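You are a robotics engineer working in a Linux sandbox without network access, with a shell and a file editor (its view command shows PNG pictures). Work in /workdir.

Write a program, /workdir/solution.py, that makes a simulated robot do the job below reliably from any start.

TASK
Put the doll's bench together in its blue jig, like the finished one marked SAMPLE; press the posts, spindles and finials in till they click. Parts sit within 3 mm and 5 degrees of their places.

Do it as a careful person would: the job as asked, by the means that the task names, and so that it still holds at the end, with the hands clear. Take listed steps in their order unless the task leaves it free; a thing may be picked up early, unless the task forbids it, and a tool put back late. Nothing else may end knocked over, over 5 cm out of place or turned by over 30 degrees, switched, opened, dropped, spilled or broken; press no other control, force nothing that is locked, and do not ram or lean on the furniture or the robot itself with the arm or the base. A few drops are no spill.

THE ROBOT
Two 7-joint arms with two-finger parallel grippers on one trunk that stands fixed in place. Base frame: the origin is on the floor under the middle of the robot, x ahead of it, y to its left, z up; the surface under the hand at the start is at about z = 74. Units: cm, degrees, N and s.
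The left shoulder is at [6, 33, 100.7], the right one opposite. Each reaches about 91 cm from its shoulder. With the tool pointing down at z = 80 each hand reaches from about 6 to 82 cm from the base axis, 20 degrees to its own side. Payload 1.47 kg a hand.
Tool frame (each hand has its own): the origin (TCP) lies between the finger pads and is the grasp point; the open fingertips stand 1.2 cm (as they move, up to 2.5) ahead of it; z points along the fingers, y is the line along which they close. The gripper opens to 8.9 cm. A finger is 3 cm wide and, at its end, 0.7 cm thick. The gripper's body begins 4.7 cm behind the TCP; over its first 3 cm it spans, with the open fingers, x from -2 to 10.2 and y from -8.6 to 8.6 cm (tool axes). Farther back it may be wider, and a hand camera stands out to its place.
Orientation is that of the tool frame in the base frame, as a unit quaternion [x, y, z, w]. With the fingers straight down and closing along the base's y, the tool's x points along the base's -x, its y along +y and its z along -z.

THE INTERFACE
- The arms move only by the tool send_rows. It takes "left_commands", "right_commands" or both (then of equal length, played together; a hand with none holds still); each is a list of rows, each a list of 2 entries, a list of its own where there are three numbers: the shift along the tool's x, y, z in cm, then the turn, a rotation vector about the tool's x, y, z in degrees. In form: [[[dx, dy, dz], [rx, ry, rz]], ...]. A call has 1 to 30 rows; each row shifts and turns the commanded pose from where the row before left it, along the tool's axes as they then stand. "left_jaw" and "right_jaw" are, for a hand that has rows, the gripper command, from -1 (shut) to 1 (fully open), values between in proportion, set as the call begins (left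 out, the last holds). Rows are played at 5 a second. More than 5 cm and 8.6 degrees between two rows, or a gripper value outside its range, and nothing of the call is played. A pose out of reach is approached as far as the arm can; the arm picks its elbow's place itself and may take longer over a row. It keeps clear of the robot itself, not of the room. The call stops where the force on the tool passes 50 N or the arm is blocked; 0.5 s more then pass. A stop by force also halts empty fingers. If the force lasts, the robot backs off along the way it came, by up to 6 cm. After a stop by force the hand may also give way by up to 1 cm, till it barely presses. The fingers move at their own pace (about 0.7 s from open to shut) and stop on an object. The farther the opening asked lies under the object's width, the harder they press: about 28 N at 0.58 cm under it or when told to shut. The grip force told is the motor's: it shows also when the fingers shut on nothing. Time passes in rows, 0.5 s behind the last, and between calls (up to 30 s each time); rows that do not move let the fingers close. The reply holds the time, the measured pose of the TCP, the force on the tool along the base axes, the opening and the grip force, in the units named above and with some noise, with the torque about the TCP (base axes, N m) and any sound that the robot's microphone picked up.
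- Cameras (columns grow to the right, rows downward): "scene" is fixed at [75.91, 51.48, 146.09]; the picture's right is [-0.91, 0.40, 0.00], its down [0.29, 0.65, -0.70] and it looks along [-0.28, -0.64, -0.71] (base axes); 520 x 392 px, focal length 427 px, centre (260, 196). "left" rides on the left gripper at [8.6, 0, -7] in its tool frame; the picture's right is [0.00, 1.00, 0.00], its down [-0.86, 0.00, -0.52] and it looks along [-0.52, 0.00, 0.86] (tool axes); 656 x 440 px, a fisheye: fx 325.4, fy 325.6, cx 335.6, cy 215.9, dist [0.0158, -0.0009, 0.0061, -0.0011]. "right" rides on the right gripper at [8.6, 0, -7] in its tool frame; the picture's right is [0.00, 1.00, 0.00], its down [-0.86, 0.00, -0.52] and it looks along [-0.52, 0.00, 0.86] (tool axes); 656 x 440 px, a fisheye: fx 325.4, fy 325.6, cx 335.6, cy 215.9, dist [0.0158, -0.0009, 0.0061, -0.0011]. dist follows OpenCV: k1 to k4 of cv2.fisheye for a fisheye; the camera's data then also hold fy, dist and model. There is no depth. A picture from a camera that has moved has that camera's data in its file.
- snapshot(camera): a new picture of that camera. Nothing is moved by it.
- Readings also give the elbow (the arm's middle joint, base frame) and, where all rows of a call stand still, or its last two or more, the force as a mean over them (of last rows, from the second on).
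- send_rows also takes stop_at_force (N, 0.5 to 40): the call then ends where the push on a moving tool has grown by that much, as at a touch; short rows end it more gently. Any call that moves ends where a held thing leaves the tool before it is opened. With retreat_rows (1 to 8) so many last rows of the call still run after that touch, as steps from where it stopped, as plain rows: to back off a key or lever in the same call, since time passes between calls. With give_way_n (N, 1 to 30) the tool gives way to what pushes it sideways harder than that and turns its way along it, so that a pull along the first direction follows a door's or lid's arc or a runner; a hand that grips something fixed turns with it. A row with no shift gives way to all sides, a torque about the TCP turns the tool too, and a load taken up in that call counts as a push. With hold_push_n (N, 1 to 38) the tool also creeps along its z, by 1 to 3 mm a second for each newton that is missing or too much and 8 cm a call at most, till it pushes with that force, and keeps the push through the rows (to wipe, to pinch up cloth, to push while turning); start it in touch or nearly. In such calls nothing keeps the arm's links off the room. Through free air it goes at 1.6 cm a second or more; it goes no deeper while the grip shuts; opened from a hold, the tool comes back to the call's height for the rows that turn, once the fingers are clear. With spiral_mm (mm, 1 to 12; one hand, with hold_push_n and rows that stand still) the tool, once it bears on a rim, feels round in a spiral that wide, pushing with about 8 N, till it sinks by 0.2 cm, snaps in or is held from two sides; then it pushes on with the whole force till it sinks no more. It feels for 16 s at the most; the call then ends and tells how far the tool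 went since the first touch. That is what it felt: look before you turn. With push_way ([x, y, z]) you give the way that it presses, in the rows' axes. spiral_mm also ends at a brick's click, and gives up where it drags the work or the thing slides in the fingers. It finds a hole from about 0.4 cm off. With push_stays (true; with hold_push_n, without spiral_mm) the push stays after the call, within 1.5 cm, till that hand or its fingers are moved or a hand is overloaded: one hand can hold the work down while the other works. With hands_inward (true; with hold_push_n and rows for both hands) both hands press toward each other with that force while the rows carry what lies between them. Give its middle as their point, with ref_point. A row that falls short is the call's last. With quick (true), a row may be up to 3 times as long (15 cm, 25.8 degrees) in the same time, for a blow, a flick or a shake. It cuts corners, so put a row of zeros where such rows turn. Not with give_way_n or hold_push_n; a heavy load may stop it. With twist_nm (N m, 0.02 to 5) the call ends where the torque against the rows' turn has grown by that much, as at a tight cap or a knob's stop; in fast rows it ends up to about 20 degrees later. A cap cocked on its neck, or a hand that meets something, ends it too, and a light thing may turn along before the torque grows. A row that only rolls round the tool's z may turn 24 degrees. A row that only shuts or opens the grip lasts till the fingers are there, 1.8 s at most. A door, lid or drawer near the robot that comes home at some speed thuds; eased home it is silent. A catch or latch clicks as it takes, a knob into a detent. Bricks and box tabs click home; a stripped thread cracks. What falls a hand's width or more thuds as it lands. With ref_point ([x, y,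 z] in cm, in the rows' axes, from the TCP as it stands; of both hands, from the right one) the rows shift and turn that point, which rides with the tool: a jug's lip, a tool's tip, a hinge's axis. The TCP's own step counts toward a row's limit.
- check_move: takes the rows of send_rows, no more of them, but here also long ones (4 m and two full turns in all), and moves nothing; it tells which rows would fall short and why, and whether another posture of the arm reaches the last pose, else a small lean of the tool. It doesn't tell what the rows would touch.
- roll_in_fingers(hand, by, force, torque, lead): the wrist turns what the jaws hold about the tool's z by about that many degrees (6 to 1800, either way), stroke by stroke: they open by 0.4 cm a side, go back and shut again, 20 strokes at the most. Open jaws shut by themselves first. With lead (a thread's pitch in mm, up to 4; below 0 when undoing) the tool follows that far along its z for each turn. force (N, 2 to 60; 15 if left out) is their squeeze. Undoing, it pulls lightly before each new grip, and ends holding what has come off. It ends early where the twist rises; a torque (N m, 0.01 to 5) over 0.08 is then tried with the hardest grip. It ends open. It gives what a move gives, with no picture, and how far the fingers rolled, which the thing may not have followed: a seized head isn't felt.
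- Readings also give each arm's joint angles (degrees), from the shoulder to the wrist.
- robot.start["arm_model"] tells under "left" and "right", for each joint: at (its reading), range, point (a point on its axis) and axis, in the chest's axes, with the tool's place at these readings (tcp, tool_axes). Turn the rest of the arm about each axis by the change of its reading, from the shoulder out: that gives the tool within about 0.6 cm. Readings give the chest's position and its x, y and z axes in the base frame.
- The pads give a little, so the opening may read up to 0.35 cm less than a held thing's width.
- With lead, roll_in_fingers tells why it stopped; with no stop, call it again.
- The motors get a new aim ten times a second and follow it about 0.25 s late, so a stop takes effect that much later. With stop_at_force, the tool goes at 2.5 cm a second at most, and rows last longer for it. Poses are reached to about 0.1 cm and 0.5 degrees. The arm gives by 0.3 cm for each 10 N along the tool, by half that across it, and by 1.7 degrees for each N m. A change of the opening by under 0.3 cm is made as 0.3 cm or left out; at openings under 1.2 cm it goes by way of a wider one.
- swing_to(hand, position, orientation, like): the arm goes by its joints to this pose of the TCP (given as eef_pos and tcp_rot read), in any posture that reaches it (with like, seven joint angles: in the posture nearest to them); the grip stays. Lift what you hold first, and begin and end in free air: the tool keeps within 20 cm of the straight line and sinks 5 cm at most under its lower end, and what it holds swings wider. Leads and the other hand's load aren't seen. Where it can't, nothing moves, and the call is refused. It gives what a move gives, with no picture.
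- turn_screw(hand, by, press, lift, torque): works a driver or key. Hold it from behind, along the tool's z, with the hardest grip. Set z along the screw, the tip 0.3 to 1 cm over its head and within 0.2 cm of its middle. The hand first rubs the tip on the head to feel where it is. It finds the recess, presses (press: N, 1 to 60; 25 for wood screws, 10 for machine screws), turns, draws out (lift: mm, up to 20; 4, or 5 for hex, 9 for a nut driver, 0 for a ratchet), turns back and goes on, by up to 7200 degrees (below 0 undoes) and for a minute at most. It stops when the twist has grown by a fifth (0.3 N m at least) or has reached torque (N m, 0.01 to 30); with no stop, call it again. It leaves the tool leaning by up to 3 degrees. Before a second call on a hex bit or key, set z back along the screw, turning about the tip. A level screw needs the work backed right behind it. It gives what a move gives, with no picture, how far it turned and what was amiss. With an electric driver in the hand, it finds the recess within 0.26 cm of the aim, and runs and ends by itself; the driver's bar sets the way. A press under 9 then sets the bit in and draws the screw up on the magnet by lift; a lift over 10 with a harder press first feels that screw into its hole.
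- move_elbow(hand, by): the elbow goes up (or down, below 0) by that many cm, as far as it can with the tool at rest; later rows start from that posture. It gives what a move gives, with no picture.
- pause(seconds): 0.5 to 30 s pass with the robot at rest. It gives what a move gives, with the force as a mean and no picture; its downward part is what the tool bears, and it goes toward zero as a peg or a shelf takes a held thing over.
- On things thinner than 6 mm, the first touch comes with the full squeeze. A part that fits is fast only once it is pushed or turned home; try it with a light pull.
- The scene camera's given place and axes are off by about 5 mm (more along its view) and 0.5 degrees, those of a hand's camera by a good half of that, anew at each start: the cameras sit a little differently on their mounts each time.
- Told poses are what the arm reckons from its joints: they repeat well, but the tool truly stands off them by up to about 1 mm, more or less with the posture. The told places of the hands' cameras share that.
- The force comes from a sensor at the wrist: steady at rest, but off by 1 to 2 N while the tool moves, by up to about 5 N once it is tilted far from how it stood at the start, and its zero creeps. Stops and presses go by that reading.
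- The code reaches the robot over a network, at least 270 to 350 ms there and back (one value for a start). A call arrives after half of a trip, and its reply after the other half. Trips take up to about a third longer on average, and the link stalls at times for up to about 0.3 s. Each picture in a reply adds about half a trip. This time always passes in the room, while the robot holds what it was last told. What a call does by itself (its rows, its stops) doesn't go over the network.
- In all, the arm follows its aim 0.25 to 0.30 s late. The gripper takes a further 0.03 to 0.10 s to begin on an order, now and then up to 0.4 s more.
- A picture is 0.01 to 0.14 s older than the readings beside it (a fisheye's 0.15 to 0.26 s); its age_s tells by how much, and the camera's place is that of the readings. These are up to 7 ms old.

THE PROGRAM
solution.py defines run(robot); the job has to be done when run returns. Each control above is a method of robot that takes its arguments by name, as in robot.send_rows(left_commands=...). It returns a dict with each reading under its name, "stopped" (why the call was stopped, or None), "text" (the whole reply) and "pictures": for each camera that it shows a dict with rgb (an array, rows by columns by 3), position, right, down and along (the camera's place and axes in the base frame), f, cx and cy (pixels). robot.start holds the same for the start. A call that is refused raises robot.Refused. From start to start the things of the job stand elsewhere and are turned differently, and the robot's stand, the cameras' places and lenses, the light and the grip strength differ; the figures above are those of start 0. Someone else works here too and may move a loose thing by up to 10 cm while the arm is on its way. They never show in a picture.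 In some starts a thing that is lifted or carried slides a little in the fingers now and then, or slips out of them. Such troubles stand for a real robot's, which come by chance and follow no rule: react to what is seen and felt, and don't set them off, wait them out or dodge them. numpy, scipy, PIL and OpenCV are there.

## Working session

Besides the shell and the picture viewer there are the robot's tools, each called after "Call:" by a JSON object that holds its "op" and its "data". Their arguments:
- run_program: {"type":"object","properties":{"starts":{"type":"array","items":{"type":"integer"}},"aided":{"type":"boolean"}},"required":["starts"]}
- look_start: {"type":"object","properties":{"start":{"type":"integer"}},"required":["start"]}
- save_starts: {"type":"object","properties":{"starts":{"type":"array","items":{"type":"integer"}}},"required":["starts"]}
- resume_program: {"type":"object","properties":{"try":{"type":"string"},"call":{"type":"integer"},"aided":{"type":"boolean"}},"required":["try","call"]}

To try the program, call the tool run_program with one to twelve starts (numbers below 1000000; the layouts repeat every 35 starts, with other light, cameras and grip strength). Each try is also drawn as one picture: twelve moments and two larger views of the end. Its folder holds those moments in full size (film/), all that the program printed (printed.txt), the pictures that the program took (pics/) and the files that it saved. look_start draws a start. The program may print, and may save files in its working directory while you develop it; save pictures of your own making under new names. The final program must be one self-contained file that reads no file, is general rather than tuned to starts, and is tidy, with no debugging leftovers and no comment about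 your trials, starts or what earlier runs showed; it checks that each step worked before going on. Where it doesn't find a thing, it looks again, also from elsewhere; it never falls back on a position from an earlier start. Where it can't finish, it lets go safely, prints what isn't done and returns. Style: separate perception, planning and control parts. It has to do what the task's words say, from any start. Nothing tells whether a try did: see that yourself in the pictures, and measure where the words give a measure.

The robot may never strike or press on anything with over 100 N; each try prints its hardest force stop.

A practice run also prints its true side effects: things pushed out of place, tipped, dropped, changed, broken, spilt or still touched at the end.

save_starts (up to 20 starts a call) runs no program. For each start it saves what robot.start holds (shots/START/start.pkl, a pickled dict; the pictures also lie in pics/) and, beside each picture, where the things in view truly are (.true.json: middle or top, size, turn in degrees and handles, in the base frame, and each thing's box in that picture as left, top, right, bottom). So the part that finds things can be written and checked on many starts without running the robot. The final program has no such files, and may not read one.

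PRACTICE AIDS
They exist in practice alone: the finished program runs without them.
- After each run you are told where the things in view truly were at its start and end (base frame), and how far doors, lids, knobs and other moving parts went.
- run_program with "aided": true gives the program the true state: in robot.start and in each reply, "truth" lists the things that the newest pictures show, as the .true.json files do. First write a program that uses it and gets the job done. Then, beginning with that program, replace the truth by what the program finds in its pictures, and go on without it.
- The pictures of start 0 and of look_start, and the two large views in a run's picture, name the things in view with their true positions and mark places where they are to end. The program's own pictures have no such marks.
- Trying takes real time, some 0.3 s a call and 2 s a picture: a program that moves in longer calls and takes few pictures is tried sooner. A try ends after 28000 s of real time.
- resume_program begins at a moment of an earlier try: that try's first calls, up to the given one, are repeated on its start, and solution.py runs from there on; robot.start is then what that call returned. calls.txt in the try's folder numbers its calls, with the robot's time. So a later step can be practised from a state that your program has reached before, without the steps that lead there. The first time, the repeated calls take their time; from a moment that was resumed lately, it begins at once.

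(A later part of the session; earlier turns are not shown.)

```bash
cd /workdir && cat src/e1_look.py dev/trace.py dev/t27.py
```

```text
# ======================================================================================
# The job: looking
# ======================================================================================

SURVEY = [(48, 42), (48, 24), (48, 7), (74, 7), (94, 12), (74, 24), (74, 42)]   # on each hand's own side
ALL_THINGS = Solid(pose([60, 0, 70]), np.array([60, 90, 22]))           # before they have been seen


class Lookout:
    """Takes the pictures that are needed, and keeps the scene true to them."""

    def __init__(self, hands, scene):
        self.hands, self.scene = hands, scene
        self.sweeps = 0
        self.uncalibrated = list(hands)
        self.watching = False       # whether the free hand stands where it sees the other's work

    def obstacles(self):
        return self.scene.obstacles() if self.scene.room else [ALL_THINGS, FAR_SIDE]

    def go_see(self, hand, target, tilts, distances, preference, obstacles, blockers=()):
        """Takes the camera to a good place for seeing the target; False if there is none."""
        if not hand.load:
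            hand.prepare(FULL_OPENING, obstacles)
        poses, solids = viewpoints(target, tilts, distances), [*obstacles, *blockers]
        rays = sight_lines(poses, target)[1][:, 0]
        costs = rate(hand.chain, poses, np.vstack([hand.skin(), gripper_skin(0)]), solids + hand.other.solids(), 2.0)
        costs += preference(poses, unit(rays)) + norm(rays) / 10 + turn_angles(poses, hand.pose) / 150
        return hand.visit(poses, costs, obstacles, False) is not None

    def views_around(self, hand, target, count, tilts, distances):
        """Views of the target from sides that differ."""
        views, stops = [], []
        blockers = [solid for solid in self.obstacles() if solid.distances(target) > 0.3]

        def novelty(poses, _):
            return (-np.min([np.full(len(poses), 120)] + [turn_angles(poses, s) for s in stops], 0) / 20
                    - 5 * in_sight(poses, hand.gap, target[None], blockers))

        for _ in range(count):
            if self.go_see(hand, target, tilts, distances, novelty, self.obstacles()):
                views.append(hand.look())
                stops.append(hand.pose)
        return views

    def sweep(self, hand):
        """Views of the hand's side of the table, from other places at each survey."""
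        views, shift = [], 4 * heading(137 * self.sweeps) * (self.sweeps > 0)
        for x, y in SURVEY:
            if self.go_see(hand, shift + [x, y * hand.outward, TABLE_TOP + 1], (0, 12, 24, 38), (32, 37),
                           lambda _, rays: 5 * np.linalg.norm(rays[:, :2], axis=1),
                           [ALL_THINGS, *self.obstacles()]):
                views.append(hand.look())
                views[-1].blockers += hand.held().solids(0.5) if hand.load else []
        (hand.stand_aside if hand.load else hand.park)([ALL_THINGS, *self.obstacles()])
        if views and hand in self.uncalibrated:
            balance(views)
        return views

    def survey(self, hands):
        """Finds the jig anew and, given both hands, the loose parts; it sweeps again if any is missing."""
        scene, views = self.scene, []
        wanted = Counter(spot.shape for spot in SPOTS if spot not in scene.placed)
        wanted.subtract(hand.load.shape for hand in self.hands if hand.load)
        for _ in range(2):
            TAG[0] = "survey"
            views += [view for hand in hands for view in self.sweep(hand)]
            self.sweeps += 1
            height = scene.bench[2, 3] if scene.room else TABLE_TOP + MAT_THICKNESS + JIG.half[2]
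            bench = find_bench(Overview(views), scene.assembly(without=scene.doubtful), height, scene.bench)
            if bench is None:
                raise Setback("the jig was not found")
            scene.bench = bench.frame
            if len(hands) < 2:
                break
            if self.uncalibrated:
                self.map_room(bench, views, wanted)
                self.calibrate(bench)
                self.map_room(bench, views, wanted)
            else:
                overview = Overview(views, bench.solids() + scene.room.fixtures)
                scene.loose = find_parts(overview, scene.room, wanted, scene.loose)
            NOTE("survey", self)
            if len(scene.loose) == sum(wanted.values()):
                break

    def map_room(self, jig, views, wanted):
        """Finds the things that stay where they are, and the loose parts among them."""
        room = find_room(Overview(views), jig, Group([(spot.shape, spot.frame) for spot in SPOTS]))
        if room is None:
            raise Setback("the mat was not found")
        overview = Overview(views, jig.solids() + room.fixtures)
        parts = find_parts(overview, room, wanted, self.scene.loose)
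        room.fixtures += find_racks(overview, room, parts)
        self.scene.bench, self.scene.room, self.scene.loose = jig.frame, room, parts

    def calibrate(self, bench):
        TAG[0] = "calib"
        for hand in list(self.uncalibrated):
            views = self.views_around(hand, place(bench.frame, JIG.half * Z), 5, (10, 25, 45), (21,))
            hand.park(self.obstacles())
            if not calibrate(bench, views):
                hand.camera.mount = pose()
                raise Setback(f"the {hand.side} camera's views of the jig don't agree")
            self.uncalibrated.remove(hand)

    def refit(self, part, rivals, views):
        """Corrects a loose part by the best of the rival guesses."""
        best = best_of(rivals, views, self.scene.room.fixtures + self.scene.things(part))
        NOTE("refit", part, best)
        if not best.borne_out(0.48):
            raise Setback(f"the {part.shape.name} is no longer where it was seen")
        part.frame = best.frame

    def study(self, hand, part):
        """Finds from near by just how a part lies."""
        TAG[0] = "study"
        reach = (15, 19) if part.shape is FINIAL else (19, 24)
        views = self.views_around(hand, part.middle, 2 + overturned(part), (15, 35, 50), reach)
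        if not views:
            raise Setback(f"the {part.shape.name} can't be seen from near by")
        along = part.frame[:3, :3] @ lie_of(part)[0][0]
        rivals = list(lying_guesses(part.shape, part.middle, bearing(along), self.scene.room.floor))
        middle = part.shape.middle
        for flip in (0, 180) if isinstance(part.shape, Lathe) else (0,):
            frame = part.frame @ pose(middle, turn(Y * flip)) @ pose(-middle)
            rivals.append(Guess(part.shape, frame, 0.3, 3, pivot=middle))
        self.refit(part, rivals, views)

    def recheck(self, hand, part):
        """Makes sure, from just above a part, that it is still there, and corrects its place."""
        TAG[0] = "recheck"
        twist = 0.7 if stands(part) else [0.3, 0.3, 12 / np.linalg.norm(part.solids()[0].half) ** 0.5 / 4]
        guess = Guess(part.shape, part.frame, [0.2, 0.2, 0.04], twist, pivot=part.shape.middle)
        self.refit(part, [guess], [hand.look()])

    def follow(self, hand):
        """Where the other hand's load is, by a picture from this one."""
        TAG[0] = "follow"
        held = hand.other.held()
        seen = best_of([Guess(held.shape, held.frame, 0.3, 2, pivot=hand.other.load.grip.hold[:3, 3])], [hand.look()])
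        NOTE("refit", held, seen)
        return seen if seen.support > 0.6 and seen.seen > 40 else held

    def watch(self, hand, spot):
        """Has the free hand look at the other's work from the side."""
        part = Guess(spot.shape, shifted(hand.held().frame, (0.3 - HOVER) * Z))
        target = place(part.frame, spot.mating_points().mean(0))
        sight = unit(target - place(hand.pose, CAMERA_PLACE))
        lowered = [replace(solid, frame=shifted(solid.frame, -(HOVER + spot.depth) * Z))
                   for solid in hand.solids()]

        def preference(poses, rays):
            return (3 * np.abs(rays @ sight) - 1.5 * rays[:, 2]
                    + sight_costs(self.scene, spot, part, poses, FULL_OPENING, hand.solids(False)))

        distances = (16, 20, 25, 31, 38) if isinstance(spot.shape, Lathe) else (22, 28, 35)
        self.watching = self.go_see(hand.other, target, (30, 45, 60, 75, 85), distances, preference,
                                    self.obstacles(), lowered)
        NOTE("watch", self, hand, target)

    def look_at_work(self, hand):
        return [hand.look(), hand.other.look()] if self.watching else [hand.look()]

    def compare(self, spot, rivals, views):
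        """The best of the guesses at a part near its spot; the bench is corrected along with it."""
        scene = self.scene
        level = pose(scene.bench[:3, 3], turn(Z * bearing(scene.bench[:3, 0])))
        base = Guess(scene.assembly(spot.base, spot), level, 0.25, [0.4, 0.4, 0.7], pivot=spot.frame[2, 3] * Z)
        others = scene.assembly(set(STAGES) - set(spot.base), spot).solids(level)
        hidden = others + rivals[0].solids(0.25)
        fit([base], views[:1], hidden)
        views = views[:1] + [view for view in views[1:] if register(view, base, (0.25, 0.5), hidden)]
        part = best_of(rivals, views, others + base.solids(), 0.08)
        fit([base, part], views, others)
        NOTE("compare", base, part, rivals, views, spot)
        if base.support < 0.5:
            raise Setback("the bench was not seen where it had been")
        scene.bench = base.frame
        return part

    def measure(self, hand, spot):
        """Finds how the load sits in the fingers; the tool's pose with the load home, or None."""
        TAG[0] = "measure"
        held, grip = hand.held(), hand.load.grip
        rivals = [Guess(held.shape, held.frame, [shift, 0.06, shift], [0.8, twist, 0.8],
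                        hand.pose[:3, :3], place(grip.hold, 1.5 * Z))
                  for shift, twist in ((0.2, 1.5), (0.7, 7))]
        part = self.compare(spot, rivals, self.look_at_work(hand))
        moved = norm(place(part.frame, spot.mating_points()) - place(held.frame, spot.mating_points()))
        if not part.borne_out(0.45 if moved.max() < 0.15 else 0.57):
            return None
        hand.load = hand.load._replace(grip=grip._replace(hold=inverse(part.frame) @ hand.pose))
        return spot.nearest(self.scene.bench, part.frame) @ hand.load.grip.hold

    def judge(self, views):
        """Settles whether the doubtful part sits in its spot; False if it isn't made out at all."""
        scene, spot = self.scene, self.scene.doubtful
        frame = scene.bench @ spot.frame
        rivals = [Guess(spot.shape, shifted(frame, Z * up), shift, twist)
                  for up, shift, twist in ((0.2 * spot.clicks, 0.1, 1), (spot.depth, 0.4, 4))]
        part = self.compare(spot, rivals, views)
        if not part.borne_out(0.5):
            return False
        home = spot.nearest(scene.bench, part.frame)
        misses = place(part.frame, spot.mating_points()) - place(home, spot.mating_points())
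        if (np.abs(misses) > [0.25, 0.25, 0.25 + 0.25 * spot.clicks]).any() or distance(part.frame, home)[1] > 5:
            scene.unplace(spot)
            scene.loose.append(part)
        scene.doubtful = None
        return True

    def inspect(self):
        """Looks at the doubtful part from several sides."""
        TAG[0] = "inspect"
        scene, spot = self.scene, self.scene.doubtful
        target = place(scene.bench @ spot.frame, spot.shape.middle)
        hand = max(self.hands, key=lambda own: own.outward * target[1])
        hand.other.park(self.obstacles())
        views = self.views_around(hand, target, 3, (45, 60, 75), (20, 26))
        if not views:
            raise Setback(f"the {spot.shape.name} can't be seen from near by")
        if not self.judge(views):
            scene.unplace(spot)
            raise Setback(f"the {spot.shape.name} did not stay in its place")


import pickle, time as _time, traceback, sys
np.set_printoptions(suppress=True,linewidth=220,precision=2)
LOG=[]; TAG=['']; DETAIL=open('detail.txt','w') if __name__!='lib' else sys.stdout; NOW=[0.0]; B=[None]; FIRST=True
def D(*a): print(*a,file=DETAIL,flush=True)
def show_pose(F): return '%s yaw %.1f tilt %.1f'%(F[:3,3].round(2),bearing(F[:3,0]),angle_between(F[:3,2],Z))
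def TRACE(h,reply,path,options):
    NOW[0]=reply['time']; e=h.pose[:3,3]-path[-1][:3,3]; a=turn_vector(h.pose[:3,:3]@path[-1][:3,:3].T)
    D('      %s t%.1f n%d p%s e%s a%s F%s g%.2f'%(h.side[0],reply['time'],len(path),h.pose[:3,3].round(2),e.round(2),a.round(1),h.force.round(1),h.gap),[v for k,v in options.items() if k!='push_way'] or '',(reply['stopped'] or '').replace('the force on the tool changed by as much as was asked','F').replace('the commanded pose now lies on the ','')[11:130],reply.get('heard') or '')
def KEEP(h,picture,view):
    pic=dict(picture); 
    LOG.append(dict(tag=TAG[0],cam=h.side,pic=pic,T={x.side:x.pose for x in (h,h.other)},J={x.side:x.joints for x in (h,h.other)},gap=h.gap,gaps={x.side:x.gap for x in (h,h.other)},mount=h.camera.mount.copy(),tint=h.camera.mat_tint.copy(),state=freeze()))
    D('      picture',len(LOG)-1,TAG[0],h.side)
SHAPES={s.name:s for s in (JIG,*STAGES)}
def freeze():
    b=B[0]; s=b.scene; so=lambda x:(x.frame,x.half,x.radius)
    return dict(time=NOW[0],doubtful=s.doubtful and SPOTS.index(s.doubtful),bench=s.bench,room=s.room and (so(s.room.mat),[so(r) for r in s.room.fixtures]),loose=[(p.shape.name,p.frame) for p in s.loose],placed=[SPOTS.index(x) for x in s.placed],clicked=[SPOTS.index(x) for x in s.clicked],
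      cams={h.side:(h.camera.mount,h.camera.mat_tint) for h in b.hands},loads={h.side:h.load and (h.load.shape.name,tuple(h.load.grip),h.load.lie,h.load.spot and SPOTS.index(h.load.spot)) for h in b.hands},prepared=[x.name for x in b.prepared],model=b.hands[0].robot.start['arm_model'])
def thaw(b,st):
    s=b.scene; s.bench=st['bench']; s.room=st['room'] and Room(Solid(*st['room'][0]),[Solid(*r) for r in st['room'][1]]); s.loose=[Guess(SHAPES[n],f) for n,f in st['loose']]
    s.placed=[SPOTS[i] for i in st['placed']]; s.clicked=[SPOTS[i] for i in st['clicked']]; b.prepared={SHAPES[n] for n in st['prepared']}; b.lookout.uncalibrated=[]; s.doubtful=None if st.get('doubtful') is None else SPOTS[st['doubtful']]
    for h in b.hands:
        h.camera.mount,h.camera.mat_tint=st['cams'][h.side]; l=st['loads'][h.side]
        h.load=l and Load(SHAPES[l[0]],Grip(*l[1]),l[2],None if l[3] is None else SPOTS[l[3]])
def lean(T): return round(angle_between(T[:3,2],-Z))
def NOTE(what,*a):
    if what=='survey':
        s=a[0].scene; D('SURVEY jig',show_pose(s.bench),'mat',s.room.mat.frame[:2,3],2*s.room.mat.half[:2],'racks',[(r.frame[:2,3].round(0).tolist(),(2*r.half[:2]).round(1).tolist()) for r in s.room.fixtures])
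        D('   ',' | '.join('%s %s %.2f'%(p.shape.name[:4],p.middle.round(1),p.support) for p in s.loose))
    elif what=='pick':
        p=a[0]; D('PICK t%.0f'%NOW[0],p and (p.part.shape.name,p.hand.side,p.part.middle.round(1),'cost %.1f lean %d'%(p.cost,lean(p.tool)),p.spot and SPOTS.index(p.spot)))
    elif what=='refit': D('  refit',TAG[0],'moved',(a[1].middle-a[0].middle).round(2),'turn %.1f sup %.2f n%d'%(distance(a[0].frame,a[1].frame)[1],a[1].support,a[1].seen))
    elif what=='watch': D('  watch',a[0].watching,'lean',lean(a[1].pose),'ray',(a[2]-place(a[1].other.pose,CAMERA_PLACE)).round(0))
    elif what=='compare':
        base,part,rivals,views,spot=a; rel=inverse(base.frame)@part.frame
        D('  %s views %d base %.2f n%d %s part %.2f n%d rel %s yaw %.1f tilt %.1f'%(TAG[0],len(views),base.support,base.seen,show_pose(base.frame),part.support,part.seen,(rel[:3,3]-spot.frame[:3,3]).round(2),bearing(rel[:3,0]),angle_between(rel[:3,2],Z)),'rival',[r is part for r in rivals].index(True),['%.2f'%r.support for r in rivals])
    elif what=='miss': D('  miss',a[0].round(2).tolist())
    elif what=='lower': D('  lower %d N depth %.2f'%a[:2],a[2].force.round(1),a[2].clicked)
    elif what=='put_down': D('PUT',show_pose(a[0]),'%.1f'%a[1])
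    elif what=='press': c,h,t,r=a[0]; D('PRESS t%.0f'%NOW[0],h.side,'cost %.1f lean'%c,lean(t),r is not None and lean(r))
    elif what=='shove': c,h,s,e=a[0]; D('SHOVE',a[1].shape.name,a[1].middle.round(1),h.side,'cost %.1f lean %d'%(c,lean(s)),s[:3,3].round(1),(e-s)[:3,3].round(1))
    elif what=='hand_over': D('HANDOVER %.1f'%a[0][0],show_pose(a[0][1]))
    elif what=='push': D('  push',a[0].round(1),a[1].round(2),a[2])
    else: D(what,*a)
_print=print
def print(*a,**k):
    if 'file' not in k:
        _print('t%.0f #%d'%(NOW[0],len(LOG)),*a); _print('>>>>',*a,file=DETAIL,flush=True)
    else: _print(*a,**k)
RESUME=None
def run(robot):
    t0=_time.time(); c0=_time.process_time()
    try:
        if RESUME:
            st=pickle.load(open(RESUME[0]+'/steps.pkl','rb'))[RESUME[1]]; robot.start['arm_model']=st['model']
        b=B[0]=Builder(robot); steps=[]; step=b.step
        def logged():
            steps.append(freeze()); D('STEP',len(steps)-1,'t%.1f'%NOW[0]); pickle.dump(steps,open('steps.pkl','wb')); return step()
        b.step=logged
        if RESUME:
            thaw(b,st)
            try:
                for _ in range(RESUME[2]):
                    if not b.step(): break
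                if RESUME[2]<50: return
            except Setback as e:
                print('Setback:',e)
                if RESUME[2]<50: return
                b.work()
        else: b.work()
        b.finish()
    except Exception: traceback.print_exc(file=sys.stdout)
    finally:
        pickle.dump(LOG,open('log.pkl','wb')); print('real %.0f cpu %.0f from %s'%(_time.time()-t0,_time.process_time()-c0,_time.strftime('%H:%M',_time.gmtime(t0))))
from off import *
import sys
for run,w,shape in (('24_57',2,SPINDLE),('24_46',-1,FINIAL),('24_47',-1,RAIL)):
    b,o=overview(run,w); s=b.scene
    for h in b.hands: put(h,h.rest); h.gap=8.9
    wanted=Counter(x.shape for x in SPOTS if x not in s.placed)
    s.loose=[p for p in find_parts(o,s.room,wanted)]
    for p in s.loose:
        if p.shape is shape and not stands(p) and p.middle[0]<95:
            t=time.time(); m=moving_pickup(s,b.hands,[p]); d=direct_pickup(s,b.hands,[p],s.open_spots(shape)); c=clearing_pickup(s,b.hands,p)
            print(run,p.middle.round(1),show_pose(p.frame),'%.2f'%p.support,'move %.1f direct %.1f clear %.1f'%(m.cost,d.cost,c.cost),'t%.0f'%(time.time()-t)); t=time.time()
            for c,h,a,e in shoving_plans(s,b.hands,p)[:3]: print('   %.1f'%c,h.side,tp(a),(e-a)[:3,3].round(1))
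            print('   t%.0f'%(time.time()-t))
```

```bash
cd /workdir && cat src/b1_view.py src/b2_fit.py
```

```text
# ======================================================================================
# Perception: pictures and shapes
# ======================================================================================

OUTLINE, CREASE, RIM = range(3)


# Materials: least and most warmth (red over blue), and least and most pinkness (both over green),
# counted from the tint of the mat.
BROWN = np.array([0.39, 3.0, -0.3, 1.0])
DUSKY = np.array([0.27, 3.0, -0.1, 1.0])
PALE = np.array([0.14, 0.8, -0.1, 0.5])
BLUE = np.array([-3.0, -0.13, -0.1, 1.0])
GREEN = np.array([-0.15, 0.12, -0.2, 0.16])
GREY = np.array([-0.1, 0.14, 0.05, 0.3])
DRAB = np.array([-0.3, 0.3, -0.2, 0.5])


def likeness(tints, material):
    """From 0 to 1, how well the tints suit the material."""
    inside = np.minimum(tints - material[..., 0::2], material[..., 1::2] - tints)
    fits = np.clip(0.5 + inside / 0.1, 0, 1)
    return fits[..., 0] * fits[..., 1]


@dataclass
class Camera:
    """What has been learnt about a hand's camera."""
    mount: np.ndarray = field(default_factory=pose)     # its true place, in its told frame
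    mat_tint: np.ndarray = field(default_factory=lambda: np.zeros(2))


class View:
    """A picture from a hand's fisheye camera, and where it was taken."""

    def __init__(self, picture, camera, blockers=()):
        axes = np.array([picture["right"], picture["down"], picture["along"]], float).T
        self.told = pose(picture["position"], Rotation.from_matrix(axes).as_matrix())
        self.camera, self.blockers = camera, list(blockers)
        self.correction = pose()    # how far the arm stood off its told place
        self.slack = (0.0, 0.0)     # by how much (cm, degrees) a fit may correct that
        self.focal = np.array([picture["f"], picture["fy"]], float)
        self.centre = np.array([picture["cx"], picture["cy"]], float)
        self.distortion = [*picture["dist"][::-1], 1.0]
        self.image = cv2.GaussianBlur(picture["rgb"].astype(np.float32), (0, 0), 0.6)

    @property
    def frame(self):
        return self.correction @ self.told @ self.camera.mount

    @property
    def eye(self):
        return self.frame[:3, 3]

    def project(self, points):
        local = place(inverse(self.frame), points)
        aside = np.maximum(norm(local[..., :2]), 1e-9)
        angle = np.arctan2(aside, local[..., 2])
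        scale = angle * np.polyval(self.distortion, angle ** 2) / aside
        return local[..., :2] * scale[..., None] * self.focal + self.centre

    def shows(self, points, blockers=()):
        """Which of the points lie within the picture and in the open."""
        pixels = self.project(points)
        seen = ((pixels > 4) & (pixels < np.array(self.image.shape[1::-1]) - 5)).all(-1)
        seen &= norm(pixels - self.centre) < 335
        for solid in [*self.blockers, *blockers]:
            seen &= ~solid.hides(self.eye, points)
        return seen

    def colours(self, pixels):
        flat = pixels.reshape(len(pixels), -1, 2).astype(np.float32)
        found = cv2.remap(self.image, flat, None, cv2.INTER_LINEAR, borderMode=cv2.BORDER_REPLICATE)
        return found.reshape(*pixels.shape[:-1], 3)

    def tints(self, colours):
        """Warmth and pinkness of colours, whatever their brightness and the camera's cast."""
        tints = np.log(colours + 6.0) @ np.float32([[1, 1], [0, -2], [-1, 1]]) - self.camera.mat_tint
        return np.where(colours[..., :1] > 238, np.maximum(tints, [0.25, 0.1]), tints)  # glare: wood


class Edges(NamedTuple):
    """Points on the edges of a shape, as they show from some place."""
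    points: np.ndarray
    directions: np.ndarray
    outward: np.ndarray
    kinds: np.ndarray
    materials: np.ndarray

    @staticmethod
    def of(pieces, material):
        """From pieces (points, direction, outward side, kind)."""
        vectors = [np.vstack([np.broadcast_to(piece[k], piece[0].shape) for piece in pieces])
                   for k in range(3)]
        kinds = np.concatenate([[piece[3]] * len(piece[0]) for piece in pieces])
        return Edges(*vectors, kinds, np.tile(material, (len(kinds), 1)))

    def only(self, which):
        return Edges(*(column[which] for column in self))

    def placed(self, frame):
        return self._replace(points=place(frame, self.points), outward=self.outward @ frame[:3, :3].T,
                             directions=self.directions @ frame[:3, :3].T)


@lru_cache(maxsize=400)
def edges_from(shape, eye):
    return shape.edges(np.array(eye))


def edges_of(shape, frame, eye):
    """The edges of a shape in this frame that show from about where the eye is."""
    return edges_from(shape, tuple(np.round(2 * place(inverse(frame), eye)) / 2 + 0.01)).placed(frame)


class Block:
    """A box about its middle, with round holes (x, y, radius) in its top and bottom."""

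    def __init__(self, name, size, material, top=(), bottom=()):
        self.name, self.half, self.material = name, np.array(size) / 2, material
        self.middle = np.zeros(3)
        self.top, self.bottom = (np.array(holes, float).reshape(-1, 3) for holes in (top, bottom))

    def solids(self, frame, margin=0.0):
        return [Solid(frame, self.half, margin)]

    def lies(self):
        """The ways in which it may lie along x: (rotation, length, width, height)."""
        span, width, height = 2 * self.half
        ways = [(turn(Z * yaw) @ turn(X * roll), span, width, height)
                for roll in (0, 180) for yaw in ((0, 180) if self.top[:, 1].sum() else (0,))]
        return ways + [(turn(X * roll), span, height, width) for roll in (90, -90) if height > width]

    def edges(self, eye):
        found = []
        for a, b, c in ((0, 1, 2), (1, 2, 0), (2, 0, 1)):
            along, first, second = np.eye(3)[[a, b, c]]
            count = int(2.2 * (2 * self.half[a]) ** 0.85) + 3
            spots = np.linspace(0.15 - self.half[a], self.half[a] - 0.15, count)[:, None]
            for one, other in ((1, 1), (1, -1), (-1, 1), (-1, -1)):
                corner = one * first * self.half[b] + other * second * self.half[c]
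                facing = np.array([one * first, other * second]) @ unit(eye - corner)
                if facing.max() > 0 and (facing.min() < 0 or facing.min() > 0.15):
                    found.append((corner + spots * along, along, one * first + other * second,
                                  CREASE if facing.min() > 0 else OUTLINE))
        ring = np.array([heading(angle) for angle in range(0, 360, 24)])
        for side, holes in ((1, self.top), (-1, self.bottom)):
            for x, y, radius in holes:
                middle = np.array([x, y, side * self.half[2]])
                if side * unit(eye - middle)[2] > 0.25:
                    found.append((middle + radius * ring, np.cross(Z, ring), -ring, RIM))
        return Edges.of(found, self.material)


class Lathe:
    """A turned part along z from its lower tip, given by (height, radius) pairs."""

    def __init__(self, name, profile, material, tint):
        self.name, self.profile = name, np.array(profile, float)
        self.material, self.tint = material, np.array(tint)
        self.length, self.radius = self.profile.max(0)
        self.middle = Z * self.length / 2

    def solids(self, frame, margin=0.0):
        half = np.array([0, 0, self.length / 2 - 0.6 * self.radius])
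        return [Solid(frame @ pose(self.middle), half, self.radius + margin)]

    def lies(self):
        return [(turn(Z * yaw) @ turn(Y * 90), self.length, 2 * self.radius, 2 * self.radius)
                for yaw in (0, 180)]

    def radius_at(self, heights):
        return np.interp(heights, *self.profile.T, left=0, right=0)

    def edges(self, eye):
        corners = np.vstack([[0, 0], self.profile, [self.length, 0]])
        slopes = unit(np.diff(corners, axis=0))     # (up, out) along each piece of the profile
        away, towards = np.hypot(*eye[:2]), np.arctan2(eye[1], eye[0])
        found = []
        for start, end, (up, out) in zip(corners, corners[1:], slopes):
            cosine = (start[1] - out * (start[0] - eye[2]) / max(up, 1e-6)) / max(away, 1e-6)
            count = int(np.linalg.norm(end - start) / 0.16 + 0.5)
            if abs(cosine) < 1 and count:
                spots = start + (end - start) * (np.arange(count)[:, None] + 0.5) / count
                for side in (-1, 1):
                    radial = heading(np.degrees(towards + side * np.arccos(cosine)))
                    found.append((spots[:, :1] * Z + spots[:, 1:] * radial, up * Z + out * radial,
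                                  up * radial - out * Z, OUTLINE))
        angles = towards + np.radians(np.arange(6, 360, 12))
        ring = np.column_stack([np.cos(angles), np.sin(angles), 0 * angles])
        for (height, radius), before, after in zip(self.profile, slopes, slopes[1:]):
            points = height * Z + radius * ring
            normals = [up * ring - out * Z for up, out in (before, after)]
            grazed = np.prod([((eye - points) * normal).sum(1) for normal in normals], 0) < 0
            found.append((points[grazed], np.cross(Z, ring[grazed]), sum(normals)[grazed], OUTLINE))
        edges = Edges.of(found, self.material)
        beside = edges.points + 0.03 * unit(edges.outward)
        rays = beside[:, None] + unit(beside - eye)[:, None] * np.linspace(-6, 6, 121)[:, None]
        return edges.only((np.hypot(rays[..., 0], rays[..., 1]) >= self.radius_at(rays[..., 2])).all(1))


class Group:
    """Shapes that stand at fixed places to one another, given as (shape, frame) pairs."""

    def __init__(self, members):
        self.members, self.middle = members, np.zeros(3)

    def solids(self, frame, margin=0.0):
        return [solid for shape, own in self.members for solid in shape.solids(frame @ own, margin)]

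    def edges(self, eye):
        solids, found = self.solids(pose()), []
        for (shape, frame), own in zip(self.members, solids):
            edges = edges_of(shape, frame, eye)
            hidden = [solid.hides(eye, edges.points) for solid in solids if solid is not own]
            found.append(edges.only(~np.any(hidden, 0)) if hidden else edges)
        return Edges(*map(np.concatenate, zip(*found)))


LEG_SPOTS = [(x, y) for x in (-8, 8) for y in (-1.8, 1.8)]
BACK_SPOTS = [(x, 0.43 if abs(x) == 10 else 0.33) for x in (-10, -6.6, -3.3, 0, 3.3, 6.6, 10)]
JIG = Block("jig", (24, 9, 3.4), BLUE, top=[(x, y, 0.615) for x, y in LEG_SPOTS])
SEAT = Block("seat", (23, 5.8, 1.6), BROWN, top=[(x, 1.9, radius) for x, radius in BACK_SPOTS],
             bottom=[(x, y, 0.41) for x, y in LEG_SPOTS])
RAIL = Block("crest rail", (22.6, 1.6, 2.6), BROWN, top=[(-10, 0, 0.32), (10, 0, 0.32)],
             bottom=[(x, 0, radius) for x, radius in BACK_SPOTS])
LEG = Lathe("leg", [
    (0, 0.41), (0.19, 0.59), (3.28, 0.6), (3.29, 0.65), (3.49, 0.75), (3.81, 0.59), (5.0, 0.75),
    (5.84, 0.81), (6.38, 0.73), (6.84, 0.6), (7.12, 0.78), (7.8, 0.76), (7.81, 0.4), (8.72, 0.39),
    (8.9, 0.22)], BROWN, (0.91, 0.11))
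POST = Lathe("post", [
    (0, 0.28), (0.17, 0.44), (1.04, 0.45), (1.05, 0.74), (1.34, 0.75), (1.8, 0.6), (2.12, 0.69),
    (2.44, 0.74), (5.32, 0.73), (5.76, 0.6), (6.07, 0.56), (6.44, 0.73), (6.83, 0.55), (8.04, 0.7),
    (8.05, 0.44), (8.73, 0.44), (8.9, 0.3)], BROWN, (0.85, 0.31))
SPINDLE = Lathe("spindle", [
    (0, 0.19), (0.13, 0.34), (1.04, 0.35), (1.05, 0.59), (1.4, 0.6), (1.66, 0.54), (2.15, 0.6),
    (4.41, 0.6), (5.01, 0.45), (5.34, 0.52), (5.68, 0.42), (8.0, 0.35), (8.76, 0.35), (8.9, 0.22)],
    PALE, (0.27, 0.19))
FINIAL = Lathe("finial", [
    (0, 0.2), (0.15, 0.35), (0.79, 0.35), (0.8, 0.68), (1.04, 0.68), (1.18, 0.63), (1.5, 0.74),
    (1.9, 0.77), (2.3, 0.74), (2.78, 0.51), (3.0, 0.15)], DUSKY, (0.52, 0.28))
RODS = (LEG, POST, SPINDLE)
RACKS = [Block("rack", size, DRAB) for size in ((8.1, 2.05, 1.15), (16.2, 2.5, 1.5), (19.6, 2.05, 1.15))]
# ======================================================================================
# Perception: fitting shapes to pictures
# ======================================================================================

SAMPLING = 0.5      # pixels between the colours read across an edge


def modes(shift, twist, axes=np.eye(3)):
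    """The six ways of being off (shift, turn in radians), as columns one spread long."""
    return block_diag(axes * shift, axes * np.radians(twist))


def motion(step, pivot):
    """The move by a step (shift, turn in radians about the pivot)."""
    rotation = turn(np.degrees(step[3:]))
    return pose(pivot + step[:3] - rotation @ pivot, rotation)


@dataclass
class Guess:
    """A shape at a pose that may be off by the spreads (shift in cm, turn in degrees)."""
    shape: object
    frame: np.ndarray
    shift: object = 0.2
    twist: object = 2.0
    axes: np.ndarray = field(default_factory=lambda: np.eye(3))     # along which they count
    pivot: np.ndarray = field(default_factory=lambda: np.zeros(3))  # in the shape's frame
    support: float = 0.0    # share of the edges in view that the pictures bear out
    seen: int = 0           # number of edge points in view

    @property
    def middle(self):
        return place(self.frame, self.shape.middle)

    @property
    def evidence(self):
        return (self.support - 0.4) * self.seen

    def borne_out(self, least):
        """Whether it has this much support; the faint edges of a pale part need less."""
        return self.seen > 20 and self.support > least - 0.08 * (self.shape is SPINDLE)

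    def solids(self, margin=0.0):
        return self.shape.solids(self.frame, margin)

    def modes(self):
        return modes(self.shift, self.twist, self.axes)

    def move(self, amounts):
        self.frame = motion(self.modes() @ amounts, place(self.frame, self.pivot)) @ self.frame


class Probe:
    """The colours of a view along short lines across the edges of a guess."""

    def __init__(self, view, guess, blockers, reach):
        frame, self.view = guess.frame, view
        edges = edges_of(guess.shape, frame, view.eye)
        across = np.cross(unit(edges.points - view.eye), unit(edges.directions))
        keep = view.shows(edges.points, blockers) & (np.linalg.norm(across, axis=1) > 0.25)
        across = unit(across) * np.sign((across * edges.outward).sum(1, keepdims=True))
        self.points, self.across, self.kinds = edges.points[keep], across[keep], edges.kinds[keep]
        self.pixel = np.linalg.norm(self.points - view.eye, axis=1, keepdims=True) / view.focal[0]
        self.slopes = self.slopes_about(place(frame, guess.pivot)) @ guess.modes()
        self.offsets = np.arange(-reach, reach + SAMPLING / 2, SAMPLING)
        self.scores = self.contrast = np.zeros((0, len(self.offsets)))
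        if keep.any():
            self._read(edges.materials[keep, None])

    def slopes_about(self, pivot):
        """By how many pixels the edge points move for a shift, and for a turn about the pivot."""
        return np.hstack([self.across, np.cross(self.points - pivot, self.across)]) / self.pixel

    def _read(self, materials):
        view, margin = self.view, 4
        middle = view.project(self.points)
        step = view.project(self.points + self.pixel * self.across) - middle
        offsets = self.offsets[0] + SAMPLING * np.arange(-margin, len(self.offsets) + margin)
        colours = view.colours(middle[:, None] + offsets[:, None] * step[:, None])
        like = likeness(view.tints(colours), materials)
        inside, outside = like[:, :-2 * margin], like[:, 2 * margin:]
        change = colours[:, margin + 1:1 - margin] - colours[:, margin - 1:-1 - margin]
        self.contrast = norm(change)
        strength = np.tanh(self.contrast / (0.16 * colours[:, margin:-margin].mean(-1) + 8))
        sharpest = maximum_filter1d(self.contrast, 7, axis=1)
        strength *= (self.contrast / (sharpest + 1e-6)) ** 2
        kinds = self.kinds[:, None]
        self.scores = strength * inside * np.select(
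            [kinds == OUTLINE, kinds == CREASE], [1 - 0.5 * outside, 0.6 * outside],
            change.sum(-1) < 0)

    def rate(self, amounts, blur):
        """How well the edges would be borne out after each of these moves of the guess."""
        scores = grey_dilation(self.scores, structure=-(np.arange(-8, 9)[None] / blur / 4) ** 2)
        index = np.rint((amounts @ self.slopes.T - self.offsets[0]) / SAMPLING).astype(int)
        index = np.clip(index, 0, len(self.offsets) - 1)
        return scores[np.arange(len(scores)), index].sum(1)

    def matches(self, blur):
        """For each point, the offset in pixels of the edge that suits it best, and its score."""
        rows = np.arange(len(self.scores))
        left, middle, right = self.contrast[:, :-2], self.contrast[:, 1:-1], self.contrast[:, 2:]
        scores = self.scores[:, 1:-1] * ((middle >= left) & (middle > right))
        best = (scores / (1 + (self.offsets[1:-1] / blur) ** 2)).argmax(1)
        left, middle, right = left[rows, best], middle[rows, best], right[rows, best]
        fraction = np.clip((right - left) / np.maximum(4 * middle - 2 * left - 2 * right, 1e-6), -1, 1)
        return self.offsets[1:-1][best] + SAMPLING * fraction, scores[rows, best]


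def search(guess, views, blockers):
    """Moves a guess to where its edges are best borne out, within its spreads."""
    chance, moved = np.random.default_rng(0), np.zeros(6)
    for scale in (1.0, 0.3):
        probes = [Probe(view, guess, blockers, 1) for view in views]
        blurs = [np.linalg.norm(probe.slopes, axis=1) for probe in probes]
        if not sum(map(len, blurs)):
            break
        blur = scale * np.percentile(np.concatenate(blurs), 80)
        probes = [Probe(view, guess, blockers, np.ceil(min(3 * blur + 2, 45))) for view in views]
        probes = [probe for probe in probes if len(probe.points)]
        count = sum(len(probe.points) for probe in probes)
        best = np.zeros((1, 6))
        for narrowing in (1.2, 0.5, 0.25, 0.12):
            tries = best[chance.integers(len(best), size=500)]
            tries = np.vstack([best, tries + scale * narrowing * chance.normal(size=tries.shape)])
            rating = sum(probe.rate(tries, max(blur * narrowing / 3, 0.7)) for probe in probes)
            best = tries[np.argsort(0.008 * ((tries + moved) ** 2).sum(1) - rating / count)[:10]]
        guess.move(best[0])
        moved += best[0]
    return moved


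def fit(guesses, views, blockers=(), mount=(0.0, 0.0)):
    """Brings the guesses into line with the views.

    Each view may give way by its slack. With mount (cm, degrees) the place of the camera on its
    hand is corrected as well.
    """
    def in_front(guess):
        return sum((other.solids() for other in guesses if other is not guess), list(blockers))

    # The unknowns, in units of their spreads: six for each guess, each view and the mount, and
    # one for each guess by which blur makes its outline seem wider or narrower.
    count = len(guesses) + len(views) + 1
    size, camera = 6 * count + len(guesses), views[0].camera
    total = np.zeros(size)
    for g, guess in enumerate(guesses):
        total[6 * g:6 * g + 6] = search(guess, views, in_front(guess))
    for v, view in enumerate(views, len(guesses)):
        shift = view.eye - place(inverse(view.correction), view.eye)
        so_far = [*shift, *np.radians(turn_vector(view.correction[:3, :3]))]
        total[6 * v:6 * v + 6] = np.linalg.pinv(modes(*view.slack)) @ so_far
    for reach, blur in ((4, 2.5), (3, 1.5), (2.5, 1.0), (2.5, 1.0)):
        pieces = [(np.zeros((0, size)), [], [], [])]
        for (g, guess), (v, view) in product(enumerate(guesses), enumerate(views, len(guesses))):
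            probe = Probe(view, guess, in_front(guess), reach)
            if len(probe.points):
                block, own = np.zeros((len(probe.points), size)), -probe.slopes_about(view.eye)
                block[:, 6 * g:6 * g + 6] = probe.slopes
                block[:, 6 * v:6 * v + 6] = own @ modes(*view.slack)
                block[:, 6 * count - 6:6 * count] = own @ modes(*mount, view.frame[:3, :3])
                block[:, 6 * count + g] = 0.15 * (probe.kinds == OUTLINE)
                pieces.append((block, *probe.matches(blur), [g] * len(block)))
        rows, offsets, scores, owners = map(np.concatenate, zip(*pieces))
        total[6 * count:] = 0
        step = np.zeros(size)
        for _ in range(6):
            weights = scores / (1 + ((offsets - rows @ step) / (0.6 * blur)) ** 2) ** 2
            step = np.linalg.solve(rows.T * weights @ rows + np.eye(size),
                                   rows.T * weights @ offsets - total)
        total += step
        amounts = step[:6 * count].reshape(count, 6)
        borne_out = (scores > 0.25) & (np.abs(offsets - rows @ step) < 1.0)
        for g, guess in enumerate(guesses):
            guess.move(amounts[g])
            guess.seen = int((owners == g).sum())
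            guess.support = borne_out[owners == g].sum() / max(guess.seen, 1)
        for view, own in zip(views, amounts[len(guesses):]):
            view.correction = motion(modes(*view.slack) @ own, view.eye) @ view.correction
        camera.mount = camera.mount @ motion(modes(*mount) @ amounts[-1], np.zeros(3))


def register(view, guess, slack, blockers=()):
    """Corrects a view so that it agrees on the guess; False if it doesn't bear the guess out."""
    own = replace(guess, shift=0.4, twist=1.0, axes=np.eye(3))
    fit([own], [view], blockers)
    view.correction = guess.frame @ inverse(own.frame) @ view.correction
    view.slack = slack
    return own.support > 0.5 and own.seen > 60


def calibrate(guess, views):
    """Finds how a camera sits on its hand, from views of one thing at different angles."""
    views = [view for view in views if register(view, guess, (0.04, 0.1))]
    if len(views) < 3:
        return False
    for _ in range(2):
        fit([guess], views, mount=(0.3, 0.4))
    return guess.support > 0.7
```

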